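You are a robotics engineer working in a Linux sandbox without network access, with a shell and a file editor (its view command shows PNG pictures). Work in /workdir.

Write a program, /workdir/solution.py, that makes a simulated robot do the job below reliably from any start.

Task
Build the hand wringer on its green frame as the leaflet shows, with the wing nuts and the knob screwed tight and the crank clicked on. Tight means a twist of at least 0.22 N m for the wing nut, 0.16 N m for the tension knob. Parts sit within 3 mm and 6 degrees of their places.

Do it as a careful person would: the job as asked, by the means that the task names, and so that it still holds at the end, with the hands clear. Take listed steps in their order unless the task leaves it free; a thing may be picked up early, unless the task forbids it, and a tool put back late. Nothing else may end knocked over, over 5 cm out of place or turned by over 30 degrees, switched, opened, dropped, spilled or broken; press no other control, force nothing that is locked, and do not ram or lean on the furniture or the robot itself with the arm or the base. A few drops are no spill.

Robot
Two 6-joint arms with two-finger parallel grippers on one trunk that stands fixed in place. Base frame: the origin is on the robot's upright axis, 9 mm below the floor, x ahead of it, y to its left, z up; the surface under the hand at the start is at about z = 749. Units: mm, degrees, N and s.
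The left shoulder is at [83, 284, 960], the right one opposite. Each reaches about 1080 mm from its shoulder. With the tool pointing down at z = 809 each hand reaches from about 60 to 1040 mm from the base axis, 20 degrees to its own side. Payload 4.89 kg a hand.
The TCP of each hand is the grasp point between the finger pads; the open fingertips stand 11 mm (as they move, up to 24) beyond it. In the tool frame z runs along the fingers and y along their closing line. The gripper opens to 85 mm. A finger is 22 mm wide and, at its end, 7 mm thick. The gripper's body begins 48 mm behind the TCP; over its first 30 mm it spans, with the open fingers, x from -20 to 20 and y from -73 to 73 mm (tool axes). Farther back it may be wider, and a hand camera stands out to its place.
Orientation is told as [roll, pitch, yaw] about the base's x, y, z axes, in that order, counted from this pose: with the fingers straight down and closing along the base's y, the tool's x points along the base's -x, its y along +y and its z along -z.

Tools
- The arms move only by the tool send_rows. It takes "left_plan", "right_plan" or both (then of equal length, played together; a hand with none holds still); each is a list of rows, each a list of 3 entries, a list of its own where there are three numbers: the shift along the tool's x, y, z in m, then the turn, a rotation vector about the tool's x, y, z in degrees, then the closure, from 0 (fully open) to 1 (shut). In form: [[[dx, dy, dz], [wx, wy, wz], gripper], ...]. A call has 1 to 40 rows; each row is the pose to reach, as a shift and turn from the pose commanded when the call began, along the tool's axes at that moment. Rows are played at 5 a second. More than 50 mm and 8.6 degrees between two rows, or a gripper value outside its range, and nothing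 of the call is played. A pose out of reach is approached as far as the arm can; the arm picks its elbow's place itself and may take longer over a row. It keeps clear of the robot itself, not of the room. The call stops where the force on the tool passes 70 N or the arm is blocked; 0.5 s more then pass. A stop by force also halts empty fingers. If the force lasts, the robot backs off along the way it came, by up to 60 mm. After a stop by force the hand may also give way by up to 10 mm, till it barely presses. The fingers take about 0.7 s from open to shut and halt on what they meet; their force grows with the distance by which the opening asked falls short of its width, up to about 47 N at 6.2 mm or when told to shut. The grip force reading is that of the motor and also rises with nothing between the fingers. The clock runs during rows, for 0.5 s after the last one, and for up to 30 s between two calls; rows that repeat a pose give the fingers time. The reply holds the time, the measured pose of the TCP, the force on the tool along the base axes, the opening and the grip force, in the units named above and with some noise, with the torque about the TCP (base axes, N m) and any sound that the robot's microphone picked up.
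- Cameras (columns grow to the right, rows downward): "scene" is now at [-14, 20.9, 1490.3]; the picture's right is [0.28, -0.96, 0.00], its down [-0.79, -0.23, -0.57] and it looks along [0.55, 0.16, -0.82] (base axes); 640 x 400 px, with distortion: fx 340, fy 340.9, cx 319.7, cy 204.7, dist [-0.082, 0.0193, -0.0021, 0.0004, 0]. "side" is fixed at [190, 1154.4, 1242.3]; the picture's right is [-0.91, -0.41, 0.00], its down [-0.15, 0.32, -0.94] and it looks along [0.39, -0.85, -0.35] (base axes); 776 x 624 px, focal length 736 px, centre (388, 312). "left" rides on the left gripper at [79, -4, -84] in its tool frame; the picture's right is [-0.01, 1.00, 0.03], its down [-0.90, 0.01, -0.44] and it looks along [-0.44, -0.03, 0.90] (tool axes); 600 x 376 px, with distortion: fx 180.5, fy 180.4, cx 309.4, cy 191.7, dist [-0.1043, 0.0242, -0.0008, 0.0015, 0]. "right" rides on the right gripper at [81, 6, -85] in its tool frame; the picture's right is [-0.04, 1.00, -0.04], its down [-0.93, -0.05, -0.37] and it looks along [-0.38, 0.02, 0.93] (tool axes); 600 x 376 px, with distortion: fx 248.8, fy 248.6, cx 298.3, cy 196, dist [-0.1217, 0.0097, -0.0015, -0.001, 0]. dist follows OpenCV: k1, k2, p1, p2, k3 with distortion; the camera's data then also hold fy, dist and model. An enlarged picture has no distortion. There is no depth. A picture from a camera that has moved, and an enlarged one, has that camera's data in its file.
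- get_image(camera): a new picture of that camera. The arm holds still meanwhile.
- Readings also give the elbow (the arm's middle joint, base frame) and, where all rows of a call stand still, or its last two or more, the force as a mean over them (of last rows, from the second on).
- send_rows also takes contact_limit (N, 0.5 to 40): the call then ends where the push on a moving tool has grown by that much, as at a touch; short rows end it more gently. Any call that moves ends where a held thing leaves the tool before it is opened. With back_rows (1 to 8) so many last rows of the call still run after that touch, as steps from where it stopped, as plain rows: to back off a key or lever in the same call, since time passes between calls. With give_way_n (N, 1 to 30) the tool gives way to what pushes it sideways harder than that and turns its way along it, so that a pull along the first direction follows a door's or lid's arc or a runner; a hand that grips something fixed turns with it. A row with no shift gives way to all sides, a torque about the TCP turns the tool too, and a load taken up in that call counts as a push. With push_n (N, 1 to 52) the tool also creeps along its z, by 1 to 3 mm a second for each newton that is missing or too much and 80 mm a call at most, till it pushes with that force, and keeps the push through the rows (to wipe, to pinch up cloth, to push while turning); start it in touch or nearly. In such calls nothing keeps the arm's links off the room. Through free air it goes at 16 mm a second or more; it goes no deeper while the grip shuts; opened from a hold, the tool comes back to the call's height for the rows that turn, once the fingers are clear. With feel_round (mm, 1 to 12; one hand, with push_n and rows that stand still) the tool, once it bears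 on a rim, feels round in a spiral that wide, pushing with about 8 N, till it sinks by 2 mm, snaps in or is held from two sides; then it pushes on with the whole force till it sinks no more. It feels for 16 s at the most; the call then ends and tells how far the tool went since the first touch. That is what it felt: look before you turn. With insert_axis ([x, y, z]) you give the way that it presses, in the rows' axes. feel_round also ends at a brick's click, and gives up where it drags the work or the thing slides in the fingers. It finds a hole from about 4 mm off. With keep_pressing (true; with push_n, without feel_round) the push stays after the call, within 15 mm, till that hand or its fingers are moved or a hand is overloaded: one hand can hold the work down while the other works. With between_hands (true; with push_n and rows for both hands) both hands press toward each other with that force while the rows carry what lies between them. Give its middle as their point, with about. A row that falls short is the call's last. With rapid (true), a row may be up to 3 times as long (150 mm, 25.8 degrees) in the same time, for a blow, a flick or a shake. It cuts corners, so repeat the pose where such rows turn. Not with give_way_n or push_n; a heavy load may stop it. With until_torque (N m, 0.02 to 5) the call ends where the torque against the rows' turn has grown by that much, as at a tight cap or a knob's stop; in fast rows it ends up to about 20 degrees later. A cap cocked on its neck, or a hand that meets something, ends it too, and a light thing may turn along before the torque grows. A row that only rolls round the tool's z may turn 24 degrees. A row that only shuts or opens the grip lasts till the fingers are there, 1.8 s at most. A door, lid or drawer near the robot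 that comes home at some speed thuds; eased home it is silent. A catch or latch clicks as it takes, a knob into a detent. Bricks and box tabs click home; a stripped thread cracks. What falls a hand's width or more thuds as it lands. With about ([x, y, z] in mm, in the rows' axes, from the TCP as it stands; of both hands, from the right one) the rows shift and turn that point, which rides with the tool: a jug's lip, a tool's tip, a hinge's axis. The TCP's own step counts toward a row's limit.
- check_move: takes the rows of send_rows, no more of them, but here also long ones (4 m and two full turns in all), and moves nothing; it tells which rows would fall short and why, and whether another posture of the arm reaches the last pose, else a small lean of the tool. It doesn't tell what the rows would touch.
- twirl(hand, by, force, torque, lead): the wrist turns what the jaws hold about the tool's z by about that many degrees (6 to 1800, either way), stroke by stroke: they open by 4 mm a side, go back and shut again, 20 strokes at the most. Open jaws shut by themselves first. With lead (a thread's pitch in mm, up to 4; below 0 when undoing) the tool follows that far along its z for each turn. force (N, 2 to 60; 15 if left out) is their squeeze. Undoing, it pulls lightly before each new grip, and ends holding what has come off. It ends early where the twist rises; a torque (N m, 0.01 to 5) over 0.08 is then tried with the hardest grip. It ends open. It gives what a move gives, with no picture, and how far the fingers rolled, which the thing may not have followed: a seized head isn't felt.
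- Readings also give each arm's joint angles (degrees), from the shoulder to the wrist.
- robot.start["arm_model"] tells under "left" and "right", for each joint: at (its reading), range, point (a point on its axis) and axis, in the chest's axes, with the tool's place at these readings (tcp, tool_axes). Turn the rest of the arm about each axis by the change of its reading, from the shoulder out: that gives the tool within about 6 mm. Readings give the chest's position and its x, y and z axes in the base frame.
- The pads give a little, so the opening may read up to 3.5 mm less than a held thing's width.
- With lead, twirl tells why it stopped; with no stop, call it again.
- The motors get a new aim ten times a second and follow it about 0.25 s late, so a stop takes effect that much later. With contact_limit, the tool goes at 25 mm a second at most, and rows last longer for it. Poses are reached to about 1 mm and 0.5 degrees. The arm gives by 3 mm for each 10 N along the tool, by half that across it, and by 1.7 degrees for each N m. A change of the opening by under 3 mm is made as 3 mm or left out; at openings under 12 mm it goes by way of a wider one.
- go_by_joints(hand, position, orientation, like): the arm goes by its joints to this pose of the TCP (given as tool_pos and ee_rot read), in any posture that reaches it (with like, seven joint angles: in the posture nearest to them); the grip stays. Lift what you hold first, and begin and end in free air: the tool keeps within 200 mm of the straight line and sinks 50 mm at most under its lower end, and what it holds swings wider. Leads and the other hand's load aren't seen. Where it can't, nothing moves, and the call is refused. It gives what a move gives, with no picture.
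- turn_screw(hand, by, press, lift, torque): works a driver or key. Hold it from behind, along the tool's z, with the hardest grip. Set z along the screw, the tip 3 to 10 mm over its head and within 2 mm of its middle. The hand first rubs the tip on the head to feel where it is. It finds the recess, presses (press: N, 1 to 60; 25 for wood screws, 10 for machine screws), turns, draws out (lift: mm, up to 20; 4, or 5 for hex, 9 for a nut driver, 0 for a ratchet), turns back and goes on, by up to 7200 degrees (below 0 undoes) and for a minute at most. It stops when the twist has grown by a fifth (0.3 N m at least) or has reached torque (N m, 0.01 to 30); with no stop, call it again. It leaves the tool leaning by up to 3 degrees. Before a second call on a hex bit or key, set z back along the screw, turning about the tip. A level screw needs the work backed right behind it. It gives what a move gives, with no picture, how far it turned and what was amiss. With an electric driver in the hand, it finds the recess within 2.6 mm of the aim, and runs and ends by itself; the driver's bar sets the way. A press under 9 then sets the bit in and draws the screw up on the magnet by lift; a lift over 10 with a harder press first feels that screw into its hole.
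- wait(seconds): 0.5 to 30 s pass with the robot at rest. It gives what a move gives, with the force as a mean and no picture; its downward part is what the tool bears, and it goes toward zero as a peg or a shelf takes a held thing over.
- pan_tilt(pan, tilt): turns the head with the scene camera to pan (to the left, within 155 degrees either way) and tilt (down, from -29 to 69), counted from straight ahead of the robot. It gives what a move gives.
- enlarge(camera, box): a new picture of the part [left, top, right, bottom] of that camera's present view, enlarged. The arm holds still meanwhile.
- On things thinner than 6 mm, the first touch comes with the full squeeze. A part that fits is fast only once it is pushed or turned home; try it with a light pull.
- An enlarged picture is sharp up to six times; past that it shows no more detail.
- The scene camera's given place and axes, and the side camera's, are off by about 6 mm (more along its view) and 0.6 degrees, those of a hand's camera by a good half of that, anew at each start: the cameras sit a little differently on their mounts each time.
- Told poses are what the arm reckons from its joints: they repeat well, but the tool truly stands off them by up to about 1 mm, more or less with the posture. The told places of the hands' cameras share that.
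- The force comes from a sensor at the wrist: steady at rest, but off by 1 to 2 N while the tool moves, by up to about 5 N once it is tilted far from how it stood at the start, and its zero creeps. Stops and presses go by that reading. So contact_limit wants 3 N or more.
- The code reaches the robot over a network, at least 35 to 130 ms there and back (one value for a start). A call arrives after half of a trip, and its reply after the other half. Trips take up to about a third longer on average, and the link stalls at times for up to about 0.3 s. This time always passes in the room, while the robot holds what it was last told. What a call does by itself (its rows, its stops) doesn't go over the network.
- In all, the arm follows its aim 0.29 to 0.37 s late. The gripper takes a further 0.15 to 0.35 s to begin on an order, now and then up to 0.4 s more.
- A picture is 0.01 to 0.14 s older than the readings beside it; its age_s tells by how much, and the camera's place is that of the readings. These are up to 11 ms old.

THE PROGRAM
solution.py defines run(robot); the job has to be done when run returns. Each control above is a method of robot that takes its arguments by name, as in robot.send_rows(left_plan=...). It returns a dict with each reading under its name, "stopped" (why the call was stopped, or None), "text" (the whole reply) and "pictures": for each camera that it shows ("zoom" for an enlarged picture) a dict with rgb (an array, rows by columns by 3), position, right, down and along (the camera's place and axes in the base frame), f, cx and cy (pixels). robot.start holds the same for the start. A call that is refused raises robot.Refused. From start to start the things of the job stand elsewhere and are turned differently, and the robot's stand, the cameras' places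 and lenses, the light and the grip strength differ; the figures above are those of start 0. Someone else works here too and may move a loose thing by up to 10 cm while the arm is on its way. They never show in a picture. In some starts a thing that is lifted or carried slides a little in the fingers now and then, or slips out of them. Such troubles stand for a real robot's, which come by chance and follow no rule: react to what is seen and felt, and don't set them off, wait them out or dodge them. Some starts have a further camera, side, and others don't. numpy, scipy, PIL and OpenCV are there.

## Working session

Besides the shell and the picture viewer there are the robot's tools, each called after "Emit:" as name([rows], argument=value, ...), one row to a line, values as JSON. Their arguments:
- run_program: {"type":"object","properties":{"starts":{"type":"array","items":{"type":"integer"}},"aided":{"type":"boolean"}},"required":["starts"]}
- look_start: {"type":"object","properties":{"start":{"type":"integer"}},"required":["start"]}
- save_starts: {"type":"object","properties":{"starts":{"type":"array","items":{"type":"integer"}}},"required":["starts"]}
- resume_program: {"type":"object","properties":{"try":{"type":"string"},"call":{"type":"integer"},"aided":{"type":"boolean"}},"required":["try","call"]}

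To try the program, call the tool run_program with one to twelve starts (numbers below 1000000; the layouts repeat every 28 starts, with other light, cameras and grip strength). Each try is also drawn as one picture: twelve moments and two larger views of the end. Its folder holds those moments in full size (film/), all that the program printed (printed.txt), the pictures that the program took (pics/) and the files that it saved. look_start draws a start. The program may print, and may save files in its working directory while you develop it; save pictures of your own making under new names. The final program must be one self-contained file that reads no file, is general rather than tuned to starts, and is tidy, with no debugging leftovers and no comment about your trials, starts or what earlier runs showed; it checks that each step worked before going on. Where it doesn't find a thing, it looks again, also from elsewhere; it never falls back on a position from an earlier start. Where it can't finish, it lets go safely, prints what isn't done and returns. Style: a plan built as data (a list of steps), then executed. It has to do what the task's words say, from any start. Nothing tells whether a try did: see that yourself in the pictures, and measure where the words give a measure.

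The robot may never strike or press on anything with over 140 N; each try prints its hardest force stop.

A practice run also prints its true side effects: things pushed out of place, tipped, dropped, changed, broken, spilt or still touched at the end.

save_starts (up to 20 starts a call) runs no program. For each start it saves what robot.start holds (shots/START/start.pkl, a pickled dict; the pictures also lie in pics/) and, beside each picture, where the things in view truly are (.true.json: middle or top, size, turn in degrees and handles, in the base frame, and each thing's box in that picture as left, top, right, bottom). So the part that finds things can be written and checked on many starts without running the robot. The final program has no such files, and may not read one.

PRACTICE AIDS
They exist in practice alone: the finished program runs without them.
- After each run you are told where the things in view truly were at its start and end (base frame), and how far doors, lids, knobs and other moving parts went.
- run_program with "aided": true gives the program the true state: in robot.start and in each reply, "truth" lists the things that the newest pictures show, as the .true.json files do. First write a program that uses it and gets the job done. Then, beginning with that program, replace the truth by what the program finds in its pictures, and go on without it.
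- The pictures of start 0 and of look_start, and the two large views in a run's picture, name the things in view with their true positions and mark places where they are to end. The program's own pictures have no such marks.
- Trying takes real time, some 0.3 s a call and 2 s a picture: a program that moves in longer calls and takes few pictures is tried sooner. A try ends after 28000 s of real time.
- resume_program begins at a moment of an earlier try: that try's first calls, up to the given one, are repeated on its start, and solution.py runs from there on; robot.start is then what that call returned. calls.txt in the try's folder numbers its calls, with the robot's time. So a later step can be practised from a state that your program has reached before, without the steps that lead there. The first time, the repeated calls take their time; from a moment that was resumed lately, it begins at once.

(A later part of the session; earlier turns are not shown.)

```bash
cd /workdir/dev && cat p6_hand.py
```

```text
# ---------------------------------------------------------------- taking, turning over and setting down

MOST_LEAN = 56.0


@dataclass
class Way:
    """A way to hold a part, and where it is then brought."""
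    cost: float
    arm: Arm
    grasp: Grasp
    goal: np.ndarray = None      # the pose to which the part is first carried
    seat: np.ndarray = None      # in the frame's axes
    release: float = 0.0         # how far above the seat the hand must let go


def strain(arm, tool):
    """How awkward the pose is for the arm."""
    posture = -tool[2, 2] > math.cos(math.radians(MOST_LEAN)) and arm.posture(tool)
    if not posture or abs(posture[1]) > 168:
        return math.inf
    return max(0, -arm.side * posture[0] - 20) / 30 + abs(posture[1]) / 90 + 3 * (1 + tool[2, 2])


def lowest(tool, gap):
    return apply(tool, gripper(round(gap)).corners)[:, 2].min()


def tool_for(kind, pose, grasp):
    """The tool's pose for a grasp of a lying thing. However a round thing has rolled, the fingers close as nearly
    level as it allows, and go no deeper than level ones."""
    if not kind.round or abs(pose[2, 2]) > 0.5:
        return pose @ grasp.pose
    roll = wrap(heading(pose[2]) + 90 - heading(grasp.pose[:3, 1]), 180)
    level, tool = (pose @ turn(z=angle) @ grasp.pose for angle in (roll, np.clip(roll, -kind.play, kind.play)))
    return lifted(tool, lowest(level, grasp.width) - lowest(tool, grasp.width))


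def is_rolled(kind, pose):
    """Whether it is a wing nut that has rolled onto the tip of one wing."""
    return kind is NUT and abs(pose[2, 0]) > 0.2 and abs(pose[2, 2]) < 0.5


@functools.lru_cache(None)
def fits_round(kind, grasp):
    """Whether the open hand goes round the part without touching it."""
    return all(distance(gripper(round(grasp.opening)), backed(grasp.pose, k), kind.shape, UPRIGHT, 2) > 1.5 for k in (0, 15, 30))


def serves(kind, face, grasp):
    """Whether a part on this face, on a bare table, can be taken or set down with this grasp."""
    tool = tool_for(kind, face, grasp)
    return (-tool[2, 2] > math.cos(math.radians(MOST_LEAN)) and lowest(tool, grasp.width) > 1.25
            and lowest(tool, grasp.opening) > 1.25 and fits_round(kind, grasp))


@functools.lru_cache(None)
def turnings(kind):
    """The faces by way of which a part can be turned upright, the nearest to upright first. Each comes with the
    grasps that set it down on that face, and with those that take it on from there."""
    grasps = (*kind.holds, *kind.others)
    found = [(face, [g for g in grasps if serves(kind, face, g)], ()) for face in kind.faces[:1] + kind.toppling]
    left = kind.faces[1:2] + kind.tumbled
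    for _ in range(3):
        useful = set(kind.holds).union(*(setting for _, setting, _ in found))
        onward = [[g for g in grasps if g in useful and any(serves(kind, face @ twin, g) for twin in kind.twins)] for face in left]
        found += [(face, [g for g in grasps if serves(kind, face, g)], taking) for face, taking in zip(left, onward) if taking]
        left = [face for face, taking in zip(left, onward) if not taking]
    return found


def breadths(thing):
    """How broad the lying thing is, degree by degree round it."""
    return np.ptp([thing.corners @ turn(z=yaw)[:3, 0] for yaw in range(180)], axis=1)


def rough_grasps(thing):
    """Grasps that close on a thing any way round, just above where it lies."""
    for yaw in np.argmin(breadths(thing)) + np.arange(0, 180, 15):
        closing = turn(z=yaw)[:3, 0]
        reach = (thing.corners - thing.centre) @ closing
        middle, width = thing.centre + closing * (reach.min() + reach.max()) / 2, np.ptp(reach)
        for grasp in pinches([middle], closing, width, (9,), SLIGHT + HALFWAY) if width < FULL_GAP - 10 else ():
            rise = thing.corners[:, 2].min() + 1 - lowest(grasp.pose, width / 2)
            yield Grasp(inv(thing.pose) @ lifted(grasp.pose, rise), width, grasp.cost + width / 10, 9)


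class Handler(Surveyor):
    def hover(self, arm, thing, tool, gap, margin):
        """The pose behind this one from which the hand looks at the thing and comes at it; None if there is no room."""
        lengths = (0, 15, 30, 45, 60, 75, 90) + (125, 160) * bool(thing.kind.shape.radius > 70)
        free = list(itertools.takewhile(lambda T: self.is_clear(arm, [T], gap, margin, skip=[thing], floor=False),
                                        (backed(tool, length) for length in lengths)))
        return free[-1] if len(free) > 4 else None

    def outward(self, pose):
        """The direction that leads from this pose away from the frame's side."""
        across = self.frame.pose[:3, 0]
        return across * np.sign(across @ (pose - self.frame.pose)[:3, 3])

    def lift_off(self, arm, thing, tool, grasp, margin=1.0):
        """The way by which the thing is lifted: straight up, out of its guides or out from under the frame; or None."""
        if thing.caught:
            way = between(tool, lifted(tool, thing.caught), 15)
            return way if self.is_clear(arm, way, grasp.width, margin, skip=[thing]) else None
        load = Load(thing, grasp, inv(grasp.pose))
        touching = [other for other in self.things if other is not self.frame and other is not thing
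                    and distance(thing.kind.shape, tool @ load.pose, other.kind.shape, other.pose, 3) < 3]
        for steps in (((0, 15), (0, 30), (0, 45)), ((0, 8), (15, 12), (30, 15), (45, 15), (60, 20), (75, 30))):
            way = [shift(*self.outward(tool) * out + Z * up) @ tool for out, up in steps]
            if self.is_clear(arm, way, grasp.width, margin, load=load, skip=touching) \
                    and (not touching or self.is_clear(arm, way, grasp.width, margin, skip=[thing])):
                return way
        return None

    def can_take(self, arm, thing, pose, grasp, margin=2.5):
        """If the hand has room to take the thing at this pose with this grasp, the way by which it lifts it."""
        tool = tool_for(thing.kind, pose, grasp)
        misses = sum(apart(tool @ spin, other)[0] < 20 and apart(tool @ spin, other)[1] < 7.5 for other in self.misses for spin in spins(180))
        if misses > 1 or (is_rolled(thing.kind, pose) and grasp.pose[2, 2] > 0.2):
            return None
        return (lowest(tool, grasp.width) > self.table + margin - 1.25
                and fits_round(thing.kind, grasp) and self.hover(arm, thing, tool, grasp.opening, margin) is not None
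                and self.lift_off(arm, thing, tool, grasp, margin - 1.5))

    def takes(self, thing, pose, ways):
        """Those ways in which the thing can be taken, the best first, each with the twin pose that it applies to."""
        rated = [(way.cost + strain(way.arm, tool_for(thing.kind, pose @ twin, way.grasp)), way, pose @ twin)
                 for way, twin in itertools.product(ways, thing.kind.twins)]
        rated = [(cost + more, way, twin, grasp) for cost, way, twin in rated for more, grasp in ((0, way.grasp), (4, way.grasp.narrow))]
        for cost, way, twin, grasp in sorted(rated, key=lambda r: r[0]):
            lift = cost + way.cost < math.inf and self.can_take(way.arm, thing, twin, grasp)
            if lift:
                if way.goal is None or self.can_carry(way.arm, thing, way.goal, grasp, lift[-1]):
                    yield replace(way, grasp=grasp), twin, cost
                else:
                    way.cost = math.inf

    def free_spots(self, thing):
        """Bare places on the table for setting the thing down, the roomy and near ones first."""
        low, high = self.area.min(0), self.area.max(0)
        spots = np.array([(x, y) for x in np.arange(low[0], high[0], 20) for y in np.arange(low[1], high[1], 20)])
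        sides = ConvexHull(self.area).equations
        radius = thing.kind.shape.radius
        inside = -(spots @ sides[:, :2].T + sides[:, 2]).max(1)
        others = np.vstack([apply(t.pose, t.kind.shape.skin[::2])[:, :2] for t in self.things if t is not thing])
        room = KDTree(others).query(spots)[0]
        detour = np.linalg.norm(spots - thing.centre[:2], axis=1) + np.linalg.norm(spots - self.frame.centre[:2], axis=1)
        worth = np.minimum(room, 110) + 0.4 * np.minimum(inside, 130) - 0.08 * detour
        found = []
        for spacing, most in ((55, 6), (130, 18), (55, 28)):
            for k in np.argsort(-worth):
                if inside[k] > 0.6 * radius and room[k] > min(radius + 10, 50) and len(found) < most \
                        and all(np.linalg.norm(spots[k] - spot) > spacing for spot in found):
                    found.append(spots[k])
        return found

    def rests(self, thing, face):
        """Poses on this face in which the thing has room on the table."""
        for spot, yaw in itertools.product(self.free_spots(thing), range(0, 360, 30)):
            rest = shift(*spot, self.table) @ turn(z=yaw) @ face
            if all(distance(thing.kind.shape, lifted(rest, height), t.kind.shape, t.pose, 10) >= 10
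                   for height in (0, 65) for t in self.things if t is not thing):
                yield rest

    def can_carry(self, arm, thing, goal, grasp, tool):
        """Whether the thing, held with this grasp, can be carried to the goal from this pose of the tool."""
        return self.route(arm, tool, goal @ grasp.pose, grasp.width, Load(thing, grasp, inv(grasp.pose))) is not None

    def can_put(self, arm, thing, rest, grasp, tool):
        return (strain(arm, rest @ grasp.pose) < math.inf and self.can_take(arm, thing, rest, grasp)
                and self.is_clear(arm, [lifted(rest, height) @ grasp.pose for height in (12, 25, 40)], grasp.width, 4, skip=[thing])
                and self.can_carry(arm, thing, lifted(rest, 25), grasp, tool))

    def relay(self, thing, suits, faces):
        """How to set the thing down elsewhere, upright in a pose that suits, or else on another of these faces, nearer to
        upright: a way to take it now, the twin pose that this applies to and the new pose. None if there is no way."""
        def ways(grasps):
            return [Way(grasp.cost * 0.3, arm, grasp) for arm in self.arms for grasp in grasps]
        for face, setting, taking in faces:
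            firsts = list(itertools.islice(self.takes(thing, thing.pose, ways(setting)), 40))
            for rest in self.rests(thing, face) if firsts else ():
                if suits(rest) if face is thing.kind.faces[0] else not taking or next(self.takes(thing, rest, ways(taking)), None):
                    for way, twin, _ in firsts:
                        if self.can_put(way.arm, thing, rest, way.grasp, lifted(tool_for(thing.kind, twin, way.grasp), 45)):
                            return way, twin, rest
        return None

    def locate(self, arm, thing, reaches=(10, 7, 4, 3, 2, 1, 0.6)):
        """Measures a lying thing anew from where the hand is; returns whether it is there."""
        picture = arm.look(thing.corners)
        screens = self.screens(picture, arm, thing)
        flips = spins(180) if thing.kind in (GUARD, *ROLLERS) and thing.pose[2, 2] > 0.99 else [UPRIGHT]      # much alike from behind
        pose, support = max((refine_lying([picture], thing.kind, thing.pose @ flip, reaches, screens, True) for flip in flips),
                            key=lambda fit: evidence(picture, thing.kind.shape, fit[0], screens) - apart(fit[0], thing.pose)[1] / 4)
        say(" locate", thing.kind.name, arm.name, support, six_of(inv(thing.pose) @ pose))
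        case("locate", self, arm, picture, thing, thing.pose, pose)
        if support < 0.5 - thing.kind.ragged:
            return False
        thing.pose = pose
        return True

    def pick(self, arm, thing, grasp):
        name = thing.kind.name
        self.go(arm, self.hover(arm, thing, tool_for(thing.kind, thing.pose, grasp), grasp.opening, 2.5), grasp.opening)
        if not self.locate(arm, thing):
            thing.state = "lost"
            raise Trouble("the %s is not where it was" % name)
        lift, tool = self.can_take(arm, thing, thing.pose, grasp, 0.5), tool_for(thing.kind, thing.pose, grasp)
        if not lift or apart(tool, arm.pose)[1] > 40:
            raise Trouble("the %s has to be taken in another way" % name)
        self.misses.append(tool)
        arm.move(backed(tool, 42))
        touched = arm.feel_to(tool, 7, 5)
        if not touched and thing.kind is NUT and abs(thing.pose[2, 2]) < 0.3:      # a wing's tip may lie on the table
            arm.feel_to(lifted(tool, -7), 4, 1)
            arm.move(lifted(arm.aim, -4 * abs(tool[2, 1])))
            arm.set_gap(grasp.width - 5)
        if not touched and arm.gap > grasp.width - 4:
            arm.set_gap(0)
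        say(" grip", touched, arm.gap, grasp.width, six_of(inv(tool) @ arm.pose), arm.force)
        if touched or abs(arm.gap - grasp.width) > 4 or not self.locate(arm, thing, (3, 2, 1, 0.6)):
            thing.state = "lost"
            arm.set_gap(max(grasp.opening, arm.gap + 5))
            arm.retreat(70)
            raise Trouble("the fingers did not close on the " + name)
        self.misses.pop()
        arm.load, thing.state = Load(thing, grasp, inv(arm.pose) @ thing.pose, arm.gap), "held"
        thing.caught = 0.0
        if arm.follow(lift, contact_limit=25):
            self.let_go(arm, "lost")
            raise Trouble("the %s does not come free" % name)

    def measure_load(self, arm, also=()):
        """Measures how the load lies in the fingers, where it may have sunk and swung; returns the picture,
        which also holds the other points."""
        load = arm.load
        shape = load.thing.kind.shape
        picture = arm.look(np.vstack([apply(arm.pose @ load.pose, shape.corners), *also]), 15)
        screens = self.screens(picture, arm)
        pads = shift(z=fingertip(arm.gap) - 6)
        ray, down = unit(pads[:3, 3] - arm.mount[:3, 3]), -arm.pose[2, :3]
        if load.thing.kind is SPRING:      # its coils show neither a slight tilt nor its distance well
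            spread, tilts = (0.3, 0.3, 3, 0.05, 0.05, 0.05, 6), (0,)
        else:
            roll = 10 if load.thing.kind is CRANK else 0.5      # about its round handle
            spread, tilts = (1 + 2 * abs(down[0]), 0.5, 4, roll, 20, 0.7, 1), np.arange(-45, 46, min(5, 170 / shape.radius))

        def held(x):
            return pads @ motion(x[:6]) @ inv(pads) @ load.pose

        def place(x, _):
            return inv(arm.mount) @ shift(*ray * x[6]) @ held(x)
        guesses = sorted((np.r_[down * sunk, 0, tilt, 0, 0] for sunk in (0, 3, 6, 9) for tilt in tilts),
                         key=lambda x: promise(picture, shape, place(x, picture), screens[-1:]))[-4:]
        fits = [fit_edges([picture], shape, place, spread, (3, 2, 1, 0.6), screens, x) for x in [0] + guesses]
        fit = max(fits, key=lambda fit: fit.merit + 0.03 * (fit is fits[0]))
        fit = shaken(fit, [picture], shape, place, spread, screens)
        say(" in hand", [round(float(f.merit), 2) for f in fits + [fit]], fit.support, fit.x, truth(self, load.thing, arm.pose @ held(fit.x)))
        case("held", self, arm, picture, load.thing, picture.tool @ load.pose, picture.tool @ held(fit.x))
        shown, whole = (len(shown_edges(picture, shape, inv(arm.mount) @ load.pose, some)[0]) for some in (screens, screens[-1:]))
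        if shown <= 0.6 * whole: say("  hidden", shown, whole)      # dev
        if fit.support > 0.45 and shown > 0.6 * whole:
            load.pose = held(fit.x)
        return picture

    def bring(self, arm, pose):
        """Carries the load to this pose; a long one is first checked well above it, as its ends may have swung."""
        load = arm.load
        radius = load.thing.kind.shape.radius
        above = load.tool_at(lifted(pose, 0.6 * radius))
        if radius > 45 and self.is_clear(arm, [above], arm.gap, 2, load=load) and self.way_to(arm, above):
            self.go(arm, above)
            self.measure_load(arm)
        if not self.is_clear(arm, [load.tool_at(pose)], arm.gap, 0.5):
            raise Trouble("the %s has slid too far in the fingers" % load.thing.kind.name)
        self.go(arm, load.tool_at(pose))

    def let_go(self, arm, state, back=50, ease=None):
        load, arm.load = arm.load, None
        load.thing.pose, load.thing.state = arm.pose @ load.pose, state
        arm.set_gap(load.gap + (ease or load.grasp.slack))
        say(" let go", arm.gap, arm.force, arm.reply.get("heard"))
        arm.retreat(back)

    def set_down(self, arm, rest):
        load = arm.load
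        self.bring(arm, lifted(rest, 25))
        self.measure_load(arm)
        arm.feel_to(load.tool_at(lifted(rest, 25)), 10, 5)
        if not arm.feel_to(load.tool_at(lifted(rest, 5)), 5, 5):
            arm.feel_to(load.tool_at(lifted(rest, -1.5)), 4, 1.5)
        say(" set down", six_of(inv(rest) @ arm.pose @ load.pose), arm.force)
        self.let_go(arm, "loose")
        load.thing.pose = rest

    def is_open(self, spot, thing):
        """Whether a hand has room to lean every way over this spot of the table."""
        tools = [shift(*spot, self.table + 30) @ turn(*lean) @ DOWN for lean in 25 * np.array([X, -X, Y, -Y])]
        return any(self.is_clear(arm, tools, FULL_GAP, 3, skip=[thing], floor=False) for arm in self.arms)

    def way_out(self, arm, load, goals):
        """The shifts by which the hand draws a thing, just above the table, as near as it gets to one of the goals;
        and how far from that it ends."""
        tool, ways, front, seen = load.thing.pose @ load.grasp.pose, [(math.inf, [])], [(0, (0, 0), [])], {(0, 0)}
        while front and len(seen) < 450 and ways[-1][0] > 20:
            far, cell, way = heapq.heappop(front)
            ways += [(far, way)] * (math.hypot(*cell) > 70)
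            for x, y in set(itertools.product(*((v - 20, v, v + 20) for v in cell))) - seen:
                seen.add((x, y))
                steps = [shift((x + cell[0]) / 2, (y + cell[1]) / 2, 4), shift(x, y, 4)]
                if self.is_clear(arm, [step @ tool for step in steps], load.grasp.opening, min(math.hypot(x, y) / 20, 6), load=load, floor=False):
                    heapq.heappush(front, (np.linalg.norm(goals - load.thing.centre[:2] - (x, y), axis=1).min(), (x, y), way + steps))
        return min(ways, key=lambda way: way[0])[::-1]

    def draw_out(self, thing):
        """Pinches a cramped thing any way round and draws it to an open spot; returns whether there was a way."""
        spots = [spot for spot in self.free_spots(thing) if np.linalg.norm(spot - thing.centre[:2]) > 80]
        goals, plans = np.array([spot for spot in spots if self.is_open(spot, thing)] or spots), []
        ways = [(grasp.cost + strain(arm, thing.pose @ grasp.pose), arm, grasp) for grasp in rough_grasps(thing) for arm in self.arms]
        for cost, arm, grasp in sorted(ways, key=lambda way: way[0]):
            hover = self.hover(arm, thing, thing.pose @ grasp.pose, grasp.opening, 1.5) if cost < math.inf else None
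            if hover is not None:
                steps, far = self.way_out(arm, Load(thing, grasp, inv(grasp.pose)), goals)
                plans += [(far, arm, grasp, hover, steps)] * bool(steps)
                if far <= 20 or len(plans) > 9:
                    break
        if not plans:
            return False
        far, arm, grasp, hover, steps = min(plans, key=lambda plan: plan[0])
        say("draw out", thing.kind.name, arm.name, grasp.width, grasp.cost, len(steps), far, steps[-1][:2, 3])
        tool = thing.pose @ grasp.pose
        self.go(arm, hover, grasp.opening)
        if self.locate(arm, thing):
            tool = shift(*(thing.pose @ grasp.pose - tool)[:2, 3]) @ tool
            thing.state = "lost"
            arm.move(backed(tool, 42))
            arm.feel_to(tool, 6, 5)
            arm.set_gap(breadths(thing).min() - 2.5 if thing.kind in (PALE, DARK) else 0)      # a finger can wedge between horns
            if arm.gap > 1.5:
                arm.follow([step @ arm.aim for step in steps], contact_limit=12)
            thing.pose = arm.pose @ inv(grasp.pose)
            arm.set_gap(max(grasp.opening, arm.gap + 8))
            arm.retreat(70)
        self.things.remove(thing)
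        self.find_again(thing.kind, thing.centre)
        return True

    def in_the_way(self, thing):
        """The fewest of the loose parts round the thing without which a hand would have room to take it."""
        grasps = {grasp for _, setting, _ in turnings(thing.kind) for grasp in setting}
        ways = [Way(0, arm, grasp) for arm in self.arms for grasp in grasps]
        near = sorted((other for other in self.things if other.state == "loose" and other is not thing and other.kind.others),
                      key=lambda other: distance(other.kind.shape, other.pose, thing.kind.shape, thing.pose, 300))[:4]
        cleared = copy.copy(self)
        for group in (group for size in range(4) for group in itertools.combinations(near, size)):
            cleared.things = [other for other in self.things if other not in group]
            if next(cleared.takes(thing, thing.pose, ways), None):
                return group
        return ()

    def rearrange(self, things, ways):
        """Moves one of the things so that it can be taken in one of the ways, or else moves a part out of its way."""
        def aims():
            for thing in things:
                yield thing, lambda rest: next(self.takes(thing, rest, ways), None), turnings(thing.kind)
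            for thing in things:
                for other in self.in_the_way(thing):
                    yield other, lambda rest: apart(rest, thing.pose)[0] > 200 + other.kind.shape.radius, turnings(other.kind)[:1]
        for thing, suits, faces in aims():
            move = self.relay(thing, suits, faces)
            if move:
                way, thing.pose, rest = move
                say("relay", thing.kind.name, way.arm.name, way.grasp.width, way.grasp.slack, way.grasp.cost, rest[:3, 3], rest[2, :3])
                self.pick(way.arm, thing, way.grasp)
                self.set_down(way.arm, rest)
                if not self.locate(way.arm, thing):
                    self.things.remove(thing)
                    self.find_again(thing.kind, thing.centre)
                return
        if not any(self.draw_out(thing) for thing in things):
            for thing, other in itertools.product(things, self.things):      # they or their neighbours may lie otherwise
                if other.state == "loose" and distance(thing.kind.shape, thing.pose, other.kind.shape, other.pose, 5) < 5:
                    other.state = "lost"
            raise Trouble("there is no room to take the " + things[0].kind.name)

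    def fetch(self, kind, ways):
        """Gets a part of this kind into a hand in one of the ways, and returns that way."""
        if not ways:
            raise Trouble("no hand gets to the place of the " + kind.name)
        for _ in range(5):
            if not self.of(kind, "loose") and not self.find_again(kind, self.frame.centre):
                raise Missing("no %s is in sight" % kind.name)
            things = [thing for thing in self.of(kind, "loose") if thing.caught] or self.of(kind, "loose")
            steady = [thing for thing in things if not is_rolled(kind, thing.pose)]
            direct = [(thing, *take) for thing in steady for take in itertools.islice(self.takes(thing, thing.pose, ways), 1)]
            if direct:
                thing, way, thing.pose, _ = min(direct, key=lambda d: d[3])
                self.pick(way.arm, thing, way.grasp)
                return way
            self.rearrange(things, ways)
        raise Trouble("the %s does not come to lie as it should" % kind.name)

    def free_hand(self, arm):
        """After some trouble: sets down what the hand still holds, and gets it clear of everything."""
        load, arm.load = arm.load, None
        arm.follow([arm.aim], 0 if load else None, settle=3)
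        if load and arm.gap > 1.5:
            arm.load, load.gap, load.grasp, thing = load, arm.gap, Grasp(inv(load.pose), arm.gap), load.thing
            lay_well = thing.kind is not NUT and thing.corners[:, 2].min() < self.table + 7
            rests = itertools.chain([thing.pose] * bool(lay_well), self.rests(thing, thing.kind.faces[0]))
            self.set_down(arm, next((rest for rest in rests if self.can_put(arm, thing, rest, load.grasp, arm.aim)), thing.pose))
            if self.inspect(thing) <= 0:
                thing.state = "lost"
            return
        if load:
            load.thing.pose, load.thing.state = arm.pose @ load.pose, "lost"
        elif arm.closure == 1 and arm.gap > 1.5:
            arm.set_gap(arm.gap + 12)
        if not self.is_clear(arm, [arm.aim], FULL_GAP, 8):
            arm.feel_to(backed(arm.aim, 50), 15, 5)

    def leave_load(self, arm):
        """Lowers what the hand still holds till something bears it, and lets go."""
        if arm.load:
            arm.feel_to(lifted(arm.aim, self.table - arm.aim[2, 3]), 5, 5)
            self.let_go(arm, "lost")
```

```bash
cd /workdir/dev && cat p5b_survey.py p5_world.py x_dev.py x_drop.py
```

```text
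# ---------------------------------------------------------------- looking round

MOUNT_SPREAD = (3, 3, 5, 0.35, 0.35, 0.35)


def variety(tools):
    """How much the orientations of these poses differ, about all axes."""
    turns = np.array([tool[:3, :3] for tool in tools])
    turns -= turns.mean(0)
    return round(np.linalg.det(np.einsum("kij,kil->jl", turns, turns) + 0.01 * np.eye(3)), 9)


class Surveyor(World):
    def viewpoints(self, arm, target, length, leans=(0, 18, 36), margin=25):
        """The tool's poses from which its camera, at that length, has the target well clear of the fingers."""
        aim = arm.mount[:3, 3] + length * np.array([-0.26, 0, 0.966])
        for yaw, lean in itertools.product(sorted(range(-150, 181, 30), key=abs), leans):
            tool = shift(*target) @ turn(z=yaw) @ turn(y=-lean) @ DOWN @ shift(*-aim)
            if self.is_clear(arm, [tool], FULL_GAP, margin) and abs(arm.posture(tool)[1]) < 160:
                yield tool

    def overhead(self, picture, space, arm=None, but=None):
        return Overhead(picture, space, self.screens(picture, arm, but))

    def find_frame(self):
        """Finds the frame and the leaflet roughly, with the head's camera."""
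        for arm in self.arms:
            self.go(arm, None, FULL_GAP)
        space = box((350, 1150), (-400, 600), (self.table, self.table + 260))
        for pan, tilt in ((12, 50), (-5, 42), (25, 56)):
            self.robot.pan_tilt(pan=pan, tilt=tilt)
            view = self.overhead(Picture(self.robot.get_image(camera="scene")["pictures"]["scene"]), space)
            keep("scene", view.source)
            for kind, least in ((FRAME, 0.4), (LEAFLET, 0.28)):
                if not self.of(kind):
                    self.things += [Thing(kind, pose, "fixed") for _, pose, _ in search([view], [kind], [], (least,))]
            if len(self.things) == 2:
                break
        if not self.of(FRAME):
            raise Trouble("the frame is not in sight")
        self.frame = self.of(FRAME)[0]

    def mount_by_pads(self, arm):
        """How the hand's camera sits, going by where it shows the open pads; and that fit's merit."""
        picture = Picture(self.robot.get_image(camera=arm.name)["pictures"][arm.name])

        def place(x, _):
            return inv(arm.told_mount @ motion(x))
        fit = max((fit_edges([picture], PADS, place, MOUNT_SPREAD, (3, 2, 1.2, 0.8), start=np.r_[start, 0, 0, 0])
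                   for start in box((-6, -2, 2, 6), (-6, -2, 2, 6), (-8, 0, 8))), key=lambda fit: fit.merit)
        say("pads", arm.name, fit.merit, fit.x)
        return arm.told_mount @ motion(fit.x), fit.merit

    def view_frame(self, arm):
        """Pictures of the frame from all round, each with its arm and with the frame's pose in the camera's axes."""
        choice, tools, views, merit = list(self.viewpoints(arm, self.frame.centre, 390, margin=40)), [], [], 0
        while choice and len(tools) < 4:
            tools.append(choice.pop(int(np.argmax([variety(tools + [tool]) for tool in choice]))))
        for tool in sorted(tools, key=lambda T: arm.side * arm.posture(T)[1]):
            try:
                self.go(arm, tool, FULL_GAP)
            except Trouble:
                continue
            if merit < 0.92:
                arm.mount, merit = max((arm.mount, merit), self.mount_by_pads(arm), key=lambda fit: fit[1])
            picture = arm.look(self.frame.corners, 25)
            view = self.overhead(picture, self.around(self.frame.centre, 220, STUD_TOP), arm, self.frame)
            pose, ray = view.match(FRAME, [self.frame.pose], 55)[0][1], unit(self.frame.centre - picture.pose[:3, 3])
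            for depth in (0, -10, 10, -20, 20):
                fit, support = refine([picture], FRAME.shape, shift(*ray * depth) @ pose, (8, 8, 8, 0.5, 0.5, 2),
                                      (8, 6, 4, 3, 2, 1.5, 1, 0.7), [arm.screen(picture)])
                if support > 0.62:
                    self.frame.pose = upright(fit)
                    views.append((picture, arm, inv(picture.pose) @ fit))
                    break
            say("frame view", arm.name, support, depth, six_of(fit))
        if len(views) < 2:
            raise Trouble("the frame does not show well enough")
        return views

    def calibrate(self, views):
        """Finds the frame exactly, and how each hand's camera truly sits."""
        spread, middle = np.array((8, 8, 8, 2) + 2 * MOUNT_SPREAD), shift(*FRAME.shape.centre)

        def unpack(x):
            return (self.frame.pose @ motion(np.r_[x[:3], 0, 0, x[3]]),
                    {arm: arm.told_mount @ motion(six) for arm, six in zip(self.arms, x[4:].reshape(2, 6))})

        def misfit(x):
            frame, mounts = unpack(x)
            return np.concatenate(
                [x / spread] + [six_of(mounts[arm] @ inv(arm.mount)) / np.repeat((0.15, 0.5), 3) for arm in self.arms]
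                + [six_of(inv(frame @ middle) @ picture.tool @ mounts[arm] @ fit @ middle) / np.repeat((0.4, 0.15), 3)
                   for picture, arm, fit in views])
        fit = least_squares(misfit, np.zeros(len(spread)), loss="soft_l1", x_scale=spread)      # dev
        say("calibrated", fit.x[4:], np.abs(fit.fun).max(), six_of(self.frame.pose))
        self.frame.pose, mounts = unpack(least_squares(misfit, np.zeros(len(spread)), loss="soft_l1", x_scale=spread).x)
        for picture, arm, _ in views:
            arm.mount = mounts[arm]
            picture.pose = picture.tool @ arm.mount
            keep("cal", picture)

    def around(self, point, reach, height=110):
        return box(pm(reach), pm(reach), (0, height)) + [point[0], point[1], self.table]

    def look_down(self, spot, length, half, turned=0):
        """A picture of the table round the spot from above, with the arm that took it, if a hand gets there."""
        target = np.r_[spot[:2], self.table]
        for arm in sorted(self.arms, key=lambda arm: np.linalg.norm(arm.shoulder - target)):
            tools = list(itertools.islice(self.viewpoints(arm, target, length, (-10, 8, 25), 30), 4 * turned + 1))
            if tools and not arm.load and self.way_to(arm, tools[-1]):
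                self.go(arm, tools[-1], FULL_GAP)
                patch = shift(*target) @ turn(z=heading(tools[-1][:3, 0]))
                picture = arm.look(apply(patch, box(pm(0.6 * half), pm(half), (0,))), 0)
                keep("sweep", picture)
                return [(picture, arm)]
        return []

    def missing(self):
        return [kind for kind in LOOSE for _ in range(kind.count - len(self.of(kind)))]

    def add_found(self, views, wanted, leasts):
        for kind, pose, score in search(views, wanted, self.screens(None), leasts):
            self.things.append(Thing(kind, pose))
            self.things[-1].score = score

    def take_stock(self, shots):
        """Finds whatever is not yet known in the pictures, the large things first."""
        space = box((-370, 340), (-660, 620), (0, 110)) + self.frame.pose[:3, 3]
        views = [self.overhead(picture, space, arm) for picture, arm in shots]
        self.add_found(views, [kind for kind in self.missing() if kind.shape.radius > 35], (0.6, 0.47))
        rollers = self.of(GREY, "loose") + self.of(WHITE, "loose")
        if len(rollers) == 2 and not self.of(CRADLE):
            x, y, _ = (rollers[0].pose + rollers[1].pose)[:3, 3] / 2
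            self.things.append(Thing(CRADLE, shift(x, y, self.table) @ turn(z=heading(rollers[0].pose[:3, 0])), "fixed"))
            for view in views:
                view.cover(CRADLE.shape, self.things[-1].pose)
        self.add_found(views, self.missing(), (0.5, 0.42))

    def place_leaflet(self, shots):
        for leaflet in self.of(LEAFLET):
            space = self.around(leaflet.centre, 260, 200)
            views = [self.overhead(picture, space, arm, leaflet) for picture, arm in shots]
            for view in views:
                view.maps["print"] //= 10
            pivot = shift(*leaflet.centre)
            poses = [pivot @ turn(z=yaw) @ inv(pivot) @ lifted(leaflet.pose, self.table - leaflet.pose[2, 3]) for yaw in range(-10, 11, 2)]
            starts = sorted((max(view.match(LEAFLET, poses, 45), key=lambda m: m[0]) for view in views), key=lambda m: -m[0])
            fits = []
            for start in [shift(dx) @ pose for _, pose, _ in starts[:3] for dx in (0, 12)] + poses[::2]:
                fits.append(refine([view.source for view in views], LEAFLET.shape, start, (15, 15, 0.3, 0.05, 0.05, 8),
                                   (18, 12, 8, 5, 3, 2), [(FRAME.shape, self.frame.pose)]))
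                if fits[-1][1] > 0.62:
                    break
            say("leaflet", [(round(f[1], 2), six_of(f[0])[[0, 1, 5]]) for f in fits])
            leaflet.pose = max(fits, key=lambda fit: fit[1])[0]

    def scan_table(self, turned=0):
        offsets = ((-160, -400), (90, -380), (-190, -20), (170, 0), (110, 400), (-160, 380))
        return [shot for offset in offsets for shot in self.look_down(self.frame.pose[:2, 3] + offset, 470 - 70 * turned, 320, turned)]

    def survey(self):
        self.find_frame()
        views = [view for arm in self.arms for view in self.view_frame(arm)]
        self.calibrate(views)
        shots = [view[:2] for view in views] + self.scan_table()
        self.place_leaflet(shots)
        self.take_stock(shots)
        if self.missing():
            self.take_stock(self.scan_table(1))
        self.area = np.vstack([thing.corners[:, :2] for thing in self.things if thing.kind is not LEAFLET])
        say("survey", [(t.kind.name, round(t.score, 2)) for t in self.things if getattr(t, "score", 1) < 0.5], [k.name for k in self.missing()])

    def share_shown(self, eye, thing, but):
        """How much of the thing is not hidden from the eye by the others."""
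        points = apply(thing.pose, thing.kind.shape.skin[::len(thing.kind.shape.skin) // 60 + 1])
        shown = np.ones(len(points), bool)
        for shape, pose in self.screens(None, but=but):
            shown &= ~shape.hides(apply(inv(pose), eye), apply(inv(pose), points))
        return shown.mean()

    def round_trip(self, thing, count, but):
        """Takes a hand to so many places round the thing from which it shows well, and yields the arm at each."""
        choices, rays, last = [], [], None
        for arm, length in itertools.product(self.arms, thing.kind.shape.radius + np.array((190, 280, 380))):
            for tool in self.viewpoints(arm, thing.centre, length, (-10, 10, 30), 15) if not arm.load else ():
                eye = apply(tool, arm.mount[:3, 3])
                choices.append((self.share_shown(eye, thing, but) - length / 600, unit(eye - thing.centre), arm, tool))
        while choices and len(rays) < count:
            worth = [shown + 0.15 * (arm is last) + 0.8 * min([np.linalg.norm(ray - other) for other in rays] or [ray[2]])
                     for shown, ray, arm, _ in choices]
            _, ray, arm, tool = choices.pop(int(np.argmax(worth)))
            if self.way_to(arm, tool):
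                self.go(arm, tool, FULL_GAP)
                rays.append(ray)
                last = arm
                yield arm

    def inspect(self, thing):
        """Looks at a thing closely, from several sides, to tell how it lies; returns how surely (above 0) it is what it seemed."""
        space = self.around(thing.centre, thing.kind.shape.radius + 30, max(40, np.ptp(thing.corners[:, 2])))
        views = []
        for arm in self.round_trip(thing, 3, thing):
            picture = arm.look(space, 0)
            views.append(Overhead(picture, space, [(UPPER_FRAME, self.frame.pose), arm.screen(picture)]))
        if not views:
            return 0
        guess = thing.pose      # dev
        thing.pose, support = best_pose(views, thing.kind, thing.pose, self.backdrop(thing))
        score = rate(views, thing.kind, thing.pose)
        say(" inspect", thing.kind.name, support, score, thing.centre, thing.pose[2, :3], truth(self, thing, thing.pose))
        inspected(self, views, thing, guess)      # dev
        clashes = any(overlap(thing.kind.shape, thing.pose, *other) for other in self.backdrop(thing))
        return (score + thing.kind.ragged > 0.45) * (support + 2 * score + thing.kind.ragged - (1.9 if clashes else 1.5))

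    def backdrop(self, but=None, paint=""):
        """The shapes among which a thing that has fallen is looked for; with a paint, only the frame, the leaflet
        and those of that paint."""
        return [(UPPER_FRAME if t is self.frame else t.kind.shape, t.pose) for t in self.things
                if t is not but and t.state not in ("held", "lost") and (paint in t.kind.paints or t.kind in FACING)]

    def candidates(self, kind, spot):
        """Yields what may be a thing of this kind: round the spot first, then all over the table."""
        half, places = kind.shape.radius + 120, []
        space = box((-420, 380), (-700, 680), (0, 110)) + self.frame.pose[:3, 3]
        for look in (lambda: self.look_down(spot, 2 * half + 30, 1.6 * half) + self.look_down(spot, 440, 400, 1),
                     self.scan_table, lambda: self.scan_table(1)):
            shots = look()
            for known in (self.backdrop(), self.backdrop(paint=kind.paints.split()[0])):
                views = [Overhead(picture, space, known + [arm.screen(picture)]) for picture, arm in shots]
                seen = sorted(sightings(views, kind, kind.faces + kind.tumbled, known, 3), key=lambda s: -s[0])
                say(" sightings", kind.name, [(round(s, 2), apply(T, kind.shape.centre)[:2].round().tolist()) for s, T in seen[:5]])
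                for score, pose in seen:
                    thing = Thing(kind, pose)
                    if score > 0.38 and all(np.linalg.norm(thing.centre - other) > 25 for other in places):
                        places.append(thing.centre)
                        yield thing

    def find_again(self, kind, spot):
        """Looks for a thing that is not where it was, till it is sure or has looked everywhere. Returns whether it is found."""
        found, best = [], 0
        for thing in self.candidates(kind, spot):
            self.things.append(thing)
            try:
                sureness = self.inspect(thing)
            finally:
                self.things.remove(thing)
            if sureness > best:
                found, best = [thing], sureness
            if best > 0.3:
                break
        self.things += found
        return bool(found)


# ---------------------------------------------------------------- what stands where, and the ways between

@dataclass(eq=False)
class Thing:
    kind: Kind
    pose: np.ndarray
    state: str = "loose"      # or "held", "lost", "fitted", "fixed"
    caught: float = 0.0       # how far it has to be lifted to come out of its guides

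    @property
    def corners(self):
        return apply(self.pose, self.kind.shape.corners)

    @property
< truncated lines 272-306 >
...y(tool, 15 * Z)), unit(np.cross(tool[:3, 3] - arm.shoulder, Z))
    leaned = (tips @ turn(*axis * angle) @ inv(tips) @ tool for angle in np.arange(0, most, 0.5))
    return next((pose for pose in leaned if arm.posture(pose)), tool)


BENCH_HEIGHT = 745.0      # a first guess, till the frame is found
MOST_LEEWAY = 70


class World:
    LINK_RADIUS = 62.0

    def __init__(self, robot):
        self.robot = robot
        self.arms = [Arm(robot, "left"), Arm(robot, "right")]
        self.things = []
        self.frame = None
        self.area = None          # points that span the part of the table which is in use
        self.misses = []          # the tools' poses at which the fingers got no hold

    @property
    def table(self):
        return self.frame.pose[2, 3] if self.frame else BENCH_HEIGHT

    def of(self, kind, state=None):
        return [thing for thing in self.things if thing.kind is kind and state in (None, thing.state)]

    def screens(self, picture, arm=None, but=None):
        """What may hide a thing in this picture."""
        near = [(t.kind.shape, t.pose) for t in self.things if t is not but and t.state != "held"]
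        return near + ([arm.screen(picture)] if arm else [])

    def clearance(self, arm, tool, gap, load=None, skip=(), limit=25.0, floor=True):
        """How far the hand, its arm and its load keep from everything, up to the limit; None if out of reach."""
        posture = arm.posture(tool)
        if posture is None:
            return None
        links = posture[2]
        bodies = [(gripper(round(gap)), tool)] + ([(load.thing.kind.shape, tool @ load.pose)] if load else [])
        if floor:
            limit = min(limit, min(apply(T, s.corners)[:, 2].min() for s, T in bodies) - self.table + 1)
        limit = min(limit, links[:, 2].min() - self.LINK_RADIUS - self.table)
        for thing in self.things:
            if thing.state != "held" and thing not in skip and not (load and thing is load.thing):
                for shape, pose in bodies:
                    limit = distance(shape, pose, thing.kind.shape, thing.pose, limit)
                near = links[np.linalg.norm(links - thing.centre, axis=1) < thing.kind.shape.radius + 80]
                if len(near):
                    skin = apply(thing.pose, thing.kind.shape.skin[::3])
                    limit = min(limit, np.linalg.norm(near[:, None] - skin, axis=2).min() - self.LINK_RADIUS,
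                                -thing.kind.shape.depth(apply(inv(thing.pose), near)).max() + 25)
        return limit

    def is_clear(self, arm, tools, gap, margin, **more):
        for tool in tools:
            room = self.clearance(arm, tool, gap, limit=margin, **more)
            if room is None or room < margin:
                return False
        return True

    def sweep(self, arm, A, B, height):
        """Up from A to the height, across to over B and down; the wrist keeps away from its stop."""
        (lean_a, yaw_a), (lean_b, yaw_b) = lean_and_yaw(A), lean_and_yaw(B)
        ends = [arm.posture(T) for T in (A, B)]
        yaw_a, yaw_b = (yaw if end is None else end[0] + end[1] + wrap(yaw - end[0] - end[1])
                        for yaw, end in zip((yaw_a, yaw_b), ends))
        a, b = np.r_[A[:2, 3], max(height, A[2, 3]), lean_a, yaw_a], np.r_[B[:2, 3], max(height, B[2, 3]), lean_b, yaw_b]
        n = max(1, math.ceil(np.linalg.norm((b - a)[:3]) / 40),
                math.ceil((np.linalg.norm(lean_b - lean_a) + abs(yaw_b - yaw_a)) / 8))
        across = [shift(*v[:3]) @ turn(*v[3:6]) @ turn(z=v[6]) @ DOWN for v in np.linspace(a, b, n + 1)]
        rise = between(A, across[0]) if height > A[2, 3] + 0.5 else []
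        sink = between(across[-1], B) if height > B[2, 3] + 0.5 else []
        return rise, across, sink

    def straight_route(self, arm, A, B, gap, load):
        """A low, clear way for the tool up from A, straight across and down to B, or None."""
        room = [self.clearance(arm, T, gap, load) for T in (A, B)]
        if room[1] is None or (room[0] is None and arm.leeway < MOST_LEEWAY):
            return None
        room = [-99 if r is None else min(r - 1.5, 12) for r in room]
        low, high = sorted((A[2, 3], B[2, 3]))

        @functools.lru_cache(None)
        def free_above(end, height):
            return room[end] == -99 or self.is_clear(arm, [lifted((A, B)[end], height)], gap, min(room[end], 2.5), load=load)
        for height in np.r_[np.arange(high, max(high + 1, self.table + 480), 30), np.arange(high - 50, low - 50, -50)]:
            rise, across, sink = self.sweep(arm, A, B, height)
            postures = [arm.posture(T) for T in across[1:]]
            spun = [posture[1] for posture in postures if posture]
            halves = [T for a, b in zip(across[:-1], across[1:]) for T in between(a, b, 21, 4.2)]
            if all(postures) and np.abs(spun).max() < 174 and (np.abs(np.diff(spun)) < 60).all() \
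                    and all(free_above(end, h) for end in (0, 1) for h in range(15, int(height - (A, B)[end][2, 3]) + 1, 15)) \
                    and self.is_clear(arm, halves[:-1], gap, max(room) if np.linalg.norm((A - B)[:2, 3]) > 80 else min(room), load=load):
                return rise + across[1:] + sink
        return None

    def route(self, arm, A, B, gap, load=None):
        """A clear way from A to B, if need be with a step away from the frame or round by the robot's side; or None."""
        way, outward = self.straight_route(arm, A, B, gap, load), self.frame.pose[:3, 0] if self.frame else X
        if way or arm.posture(B) is None:
            return way
        asides = [shift(*outward * length) @ T for length in (-35, 35, -70, 70) for T in (A, B)]
        rounds = [upright_tool(x, arm.side * y, self.table + 350) for x, y in ((470, 250), (400, 60), (560, 480))]
        overs = [eased(arm, upright_tool(*T[:2, 3], self.table + height, lean_and_yaw(T)[1]), 40) for height in (310, 370) for T in (A, B)]
        for via in [backed(A, 60), backed(B, 60)] + overs + asides[:4] + rounds + asides[4:]:
            first = self.is_clear(arm, [via], gap, 4, load=load) and self.straight_route(arm, A, via, gap, load)
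            second = first and self.straight_route(arm, via, B, gap, load)
            if second:
                return first + second
        return None

    def way_to(self, arm, goal, gap=None):
        """A clear way from where the hand is, if need be one that is less easy for the arm; or None."""
        way = None
        for leeway in (0, 15, 35, MOST_LEEWAY):
            arm.leeway = leeway
            way = way or self.route(arm, arm.aim, goal, max(arm.gap, gap or 0, 0), arm.load)
        arm.leeway = 0
        return way

    def park_pose(self, arm):
        return upright_tool(330, arm.side * 740, self.table + 380, arm.side * 45)

    def go(self, arm, goal, gap=None):
        """Takes the tool to the goal, with the other arm out of the way."""
        other = self.arms[1 - self.arms.index(arm)]
        if goal is not None and apart(other.pose, self.park_pose(other))[0] > 20:
            self.go(other, None)
        goal = self.park_pose(arm) if goal is None else goal
        roomy = self.way_to(arm, goal, gap)
        way = roomy or self.way_to(arm, goal)
        if way is None:
            raise Trouble("no clear way for the %s arm" % arm.name)
        arm.follow(way, gap if roomy else None, settle=2)
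        if not roomy:
            arm.set_gap(gap)
        if 3 < apart(arm.pose, goal)[0] < 60:
            arm.settle_at(goal)
        if apart(arm.pose, goal)[0] > 8:
            arm.barred.append(backed(goal, arm.hand)[:3, 3])
            raise Trouble("the %s arm fell short" % arm.name)

# ---- dev helpers
import pickle, os, time
from PIL import Image
np.set_printoptions(precision=2, suppress=True, linewidth=200)
import builtins
def say(*a):
    a=[round(float(v),2) if isinstance(v,(float,np.floating)) else v for v in a]
    if os.environ.get('OFFLINE'): builtins.print(*a)
    else:
        with open('log.txt','a') as f: builtins.print(*a,file=f)
def print(*a,**k):
    builtins.print(*a,**k)
    if not os.environ.get('OFFLINE'): say(*a)
def case(what,w,arm,p,thing,before,after):
    dbg(what+' '+thing.kind.name,p,[(thing.kind.shape,after)])
    with open('cases.pkl','ab') as f: pickle.dump(dict(what=what,n=w.robot._n,arm=arm.name,gap=arm.gap,cam=p.pose,tool=p.tool,kind=thing.kind.name,before=before,after=after,truth=w.robot._truth,things=[(t.kind.name,t.pose,t.state) for t in w.things if t is not thing]),f)
def draw(p, items, scale=1, rot=True):
    im=cv2.resize(p.rgb,None,fx=scale,fy=scale,interpolation=cv2.INTER_CUBIC).copy()
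    for shape,T in items:
        idx,uv,n,o=shown_edges(p,shape,inv(p.pose)@T,most=1500)
        for q,oo in zip(uv,o):
            q=(q+0.5)*scale-0.5
            cv2.circle(im,(int(q[0]*16),int(q[1]*16)),10,(255,0,255) if oo else (0,255,255),-1,cv2.LINE_AA,4)
    return np.ascontiguousarray(im[::-1,::-1] if rot else im)
_n=[0]
def dbg(name,p,items=()):
    Image.fromarray(draw(p,items,rot=p.tool is not None)).save(f'd{_n[0]:03d}_{name.replace(" ","_")}.jpg',quality=90)
T0=time.time()
class Counted:
    """counts calls and remembers the last truth"""
    def __init__(s,robot,n=0): s._r=robot; s._n=n; s.start=robot.start; s.Refused=robot.Refused; s._truth=None; s._clock=0
    def __getattr__(s,k):
        f=getattr(s._r,k)
        def call(**a):
            s._n+=1; _n[0]=s._n
            r=f(**a); s._clock=r.get('clock',s._clock)
            if r.get('truth') and k in ('enlarge','get_image'): s._truth=r['truth']
            if r.get('heard'): say('  HEARD',s._n,r['heard'])
            return r
        return call
def truth(w,thing,pose):
    """true middle minus the believed one (base axes), where the aid is on"""
    T=getattr(w.robot,'_truth',None)
    if isinstance(T,dict): T=T.get('things')
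    c=apply(pose,thing.kind.shape.corners); c=(c.min(0)+c.max(0))/2
    d=[np.array(t['centre'])-c for t in T or [] if t.get('name')==thing.kind.name and 'centre' in t]
    return 'TRUE%s'%min(d,key=np.linalg.norm).round(1) if d else ''
def surveyed(w):
    save_state(w,'cal')
    pickle.dump({'pics':KEPT,'things':[(t.kind.name,t.pose,t.state) for t in w.things]},open('sweep.pkl','wb'))
    say('SURVEY',w.robot._n,w.robot._clock,round(time.time()-T0),round(time.process_time()))
def save_state(w,name):
    st=dict(things=[(t.kind.name,t.pose,t.state) for t in w.things],arms=[(a.mount,a.told_mount,a.closure,None if a.load is None else (w.things.index(a.load.thing),a.load.grasp.pose,a.load.grasp.width,a.load.pose),dict(rgb=a.view.rgb,f=a.view.f[0],fy=a.view.f[1],cx=a.view.centre[0],cy=a.view.centre[1],dist=a.view.dist),a.aim,a.doubt) for a in w.arms],n=w.robot._n,area=w.area)
    pickle.dump(st,open(f'state_{name}.pkl','wb'))
def load_state(robot,path,start,cls=None):
    st=pickle.load(open(path,'rb')); robot=Counted(robot,st['n'])
    class Fake:
        def __getattr__(s,k): return getattr(robot,k)
    f=Fake(); f.start=pickle.load(open(f'/workdir/shots/{start}/start.pkl','rb'))
    w=(cls or Builder)(f); w.robot=robot; w.area=st['area']
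    K={k.name:k for k in globals().values() if isinstance(k,Kind)}
    w.things=[Thing(K[n],p,s) for n,p,s in st['things']]; w.frame=[t for t in w.things if t.kind is FRAME][0]
    rep=robot.wait(seconds=0.5)
    for a,(m,tm,c,l,v,aim,doubt) in zip(w.arms,st['arms']):
        a.robot=robot; a.mount,a.told_mount,a.closure=m,tm,c; a.read(rep); a.aim,a.doubt=aim,doubt
        a.view=Picture(v,np.eye(4))
        if l: a.load=Load(w.things[l[0]],Grasp(l[1],l[2]),l[3])
    return w
def side(w,pts,name,cam='side',margin=20,items=()):
    v=Picture(w.robot.get_image(camera=cam)['pictures'][cam]) if not hasattr(w,'_v'+cam) else getattr(w,'_v'+cam)
    setattr(w,'_v'+cam,v)
    dbg(name,Picture(enlarged(w.robot,cam,v,pts,margin)),items)
KEPT=[]
def pdict(p): return dict(rgb=p.rgb,f=p.f[0],fy=p.f[1],cx=p.centre[0],cy=p.centre[1],dist=p.dist,pose=p.pose,tool=p.tool)
def keep(cam,p,**more): KEPT.append(dict(pdict(p),cam=cam,**more))
def skipped(w,step):
    print('SKIPPED',step.kind.name); return False
def inspected(w,views,thing,guess):
    ims=[]
    for v in views:
        p=v.source; uv=p.project(thing.corners); c=(uv.min(0)+uv.max(0))/2; h=max(np.ptp(uv,axis=0).max()/2*1.5,30); s=150/h
        im=draw(p,[(thing.kind.shape,thing.pose)],s,False); M=np.float32([[1,0,150-(c[0]+.5)*s],[0,1,150-(c[1]+.5)*s]])
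        ims.append(cv2.warpAffine(im,M,(300,300))[::-1,::-1])
    Image.fromarray(np.hstack(ims)).save(f'd{_n[0]:03d}_inspect_{thing.kind.name.replace(" ","_")}.jpg',quality=90)
    with open('inspect.pkl','ab') as f: pickle.dump(dict(n=w.robot._n,kind=thing.kind.name,guess=guess,after=thing.pose,pics=[pdict(v.source) for v in views],truth=w.robot._truth,things=[(t.kind.name,t.pose,t.state) for t in w.things if t is not thing]),f)
def guided(w,pictures,thing,pose):
    Image.fromarray(np.hstack([cv2.resize(draw(p,[(thing.kind.shape,pose)]),(450,282),interpolation=cv2.INTER_AREA) for p in pictures])).save(f'd{_n[0]:03d}_guides_{thing.kind.name.replace(" ","_")}.jpg',quality=90)
    with open('guides.pkl','ab') as f: pickle.dump(dict(n=w.robot._n,kind=thing.kind.name,guess=thing.pose,after=pose,pics=[pdict(p) for p in pictures],truth=w.robot._truth,things=[(t.kind.name,t.pose,t.state) for t in w.things if t is not thing]),f)

# ---- experiment: the program's own fingers are opened in mid-carry, to practise the recovery
import random
_follow=Arm.follow
def _dropping(s,poses,gap=None,settle=0,**stops):
    poses=list(poses); load=s.load
    if load and not hasattr(load,'fate'): load.fate=random.random()
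    lift=stops.get('contact_limit')==25
    if load and len(poses)>=3 and ((lift and load.fate<0.07) or (not stops and len(poses)>5 and 0.07<=load.fate<0.17) or (stops.get('contact_limit') in (4.5,10,6) and 0.17<=load.fate<0.27)):
        load.fate=1; k=random.randrange(1 if lift else 0,len(poses)-1); k=min(k,30 if lift or not stops else 1); back=inv(s.aim); rows=[]
        for i,p in enumerate(poses[:k+3]):
            d=six_of(back@p)
            if np.linalg.norm(d[3:])>165: break
            rows.append([(d[:3]/1000).tolist(),d[3:].tolist(),s.closure if i<k else float(np.clip(1-(load.gap+10)/FULL_GAP,0,1))])
        rows.append([rows[-1][0],rows[-1][1],float(np.clip(1-(load.gap+10)/FULL_GAP,0,1))])
        s.read(s.robot.send_rows(**{s.name+'_plan':rows})); s.reckon(poses[len(rows)-2]); s.load=None
        _follow(s,[s.aim],0); s.load=load
        say('  DROP',s.robot._n,load.thing.kind.name,s.gap,s.pose[:3,3],s.pose[:3,3]-load.thing.centre)
        raise Trouble('let drop')
    return _follow(s,poses,gap,settle,**stops)
Arm.follow=_dropping
def skipped(w,step):
    print('SKIPPED',step.kind.name)
    for a in w.arms:
        try: w.free_hand(a)
        except Trouble: pass
    return step.kind in (NUT,KNOB,BOARD,GUARD)
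_print=print
def print(*a,**k):
    if 'Fitting' in str(a[0]): say(*a)
    else: _print(*a,**k)
```

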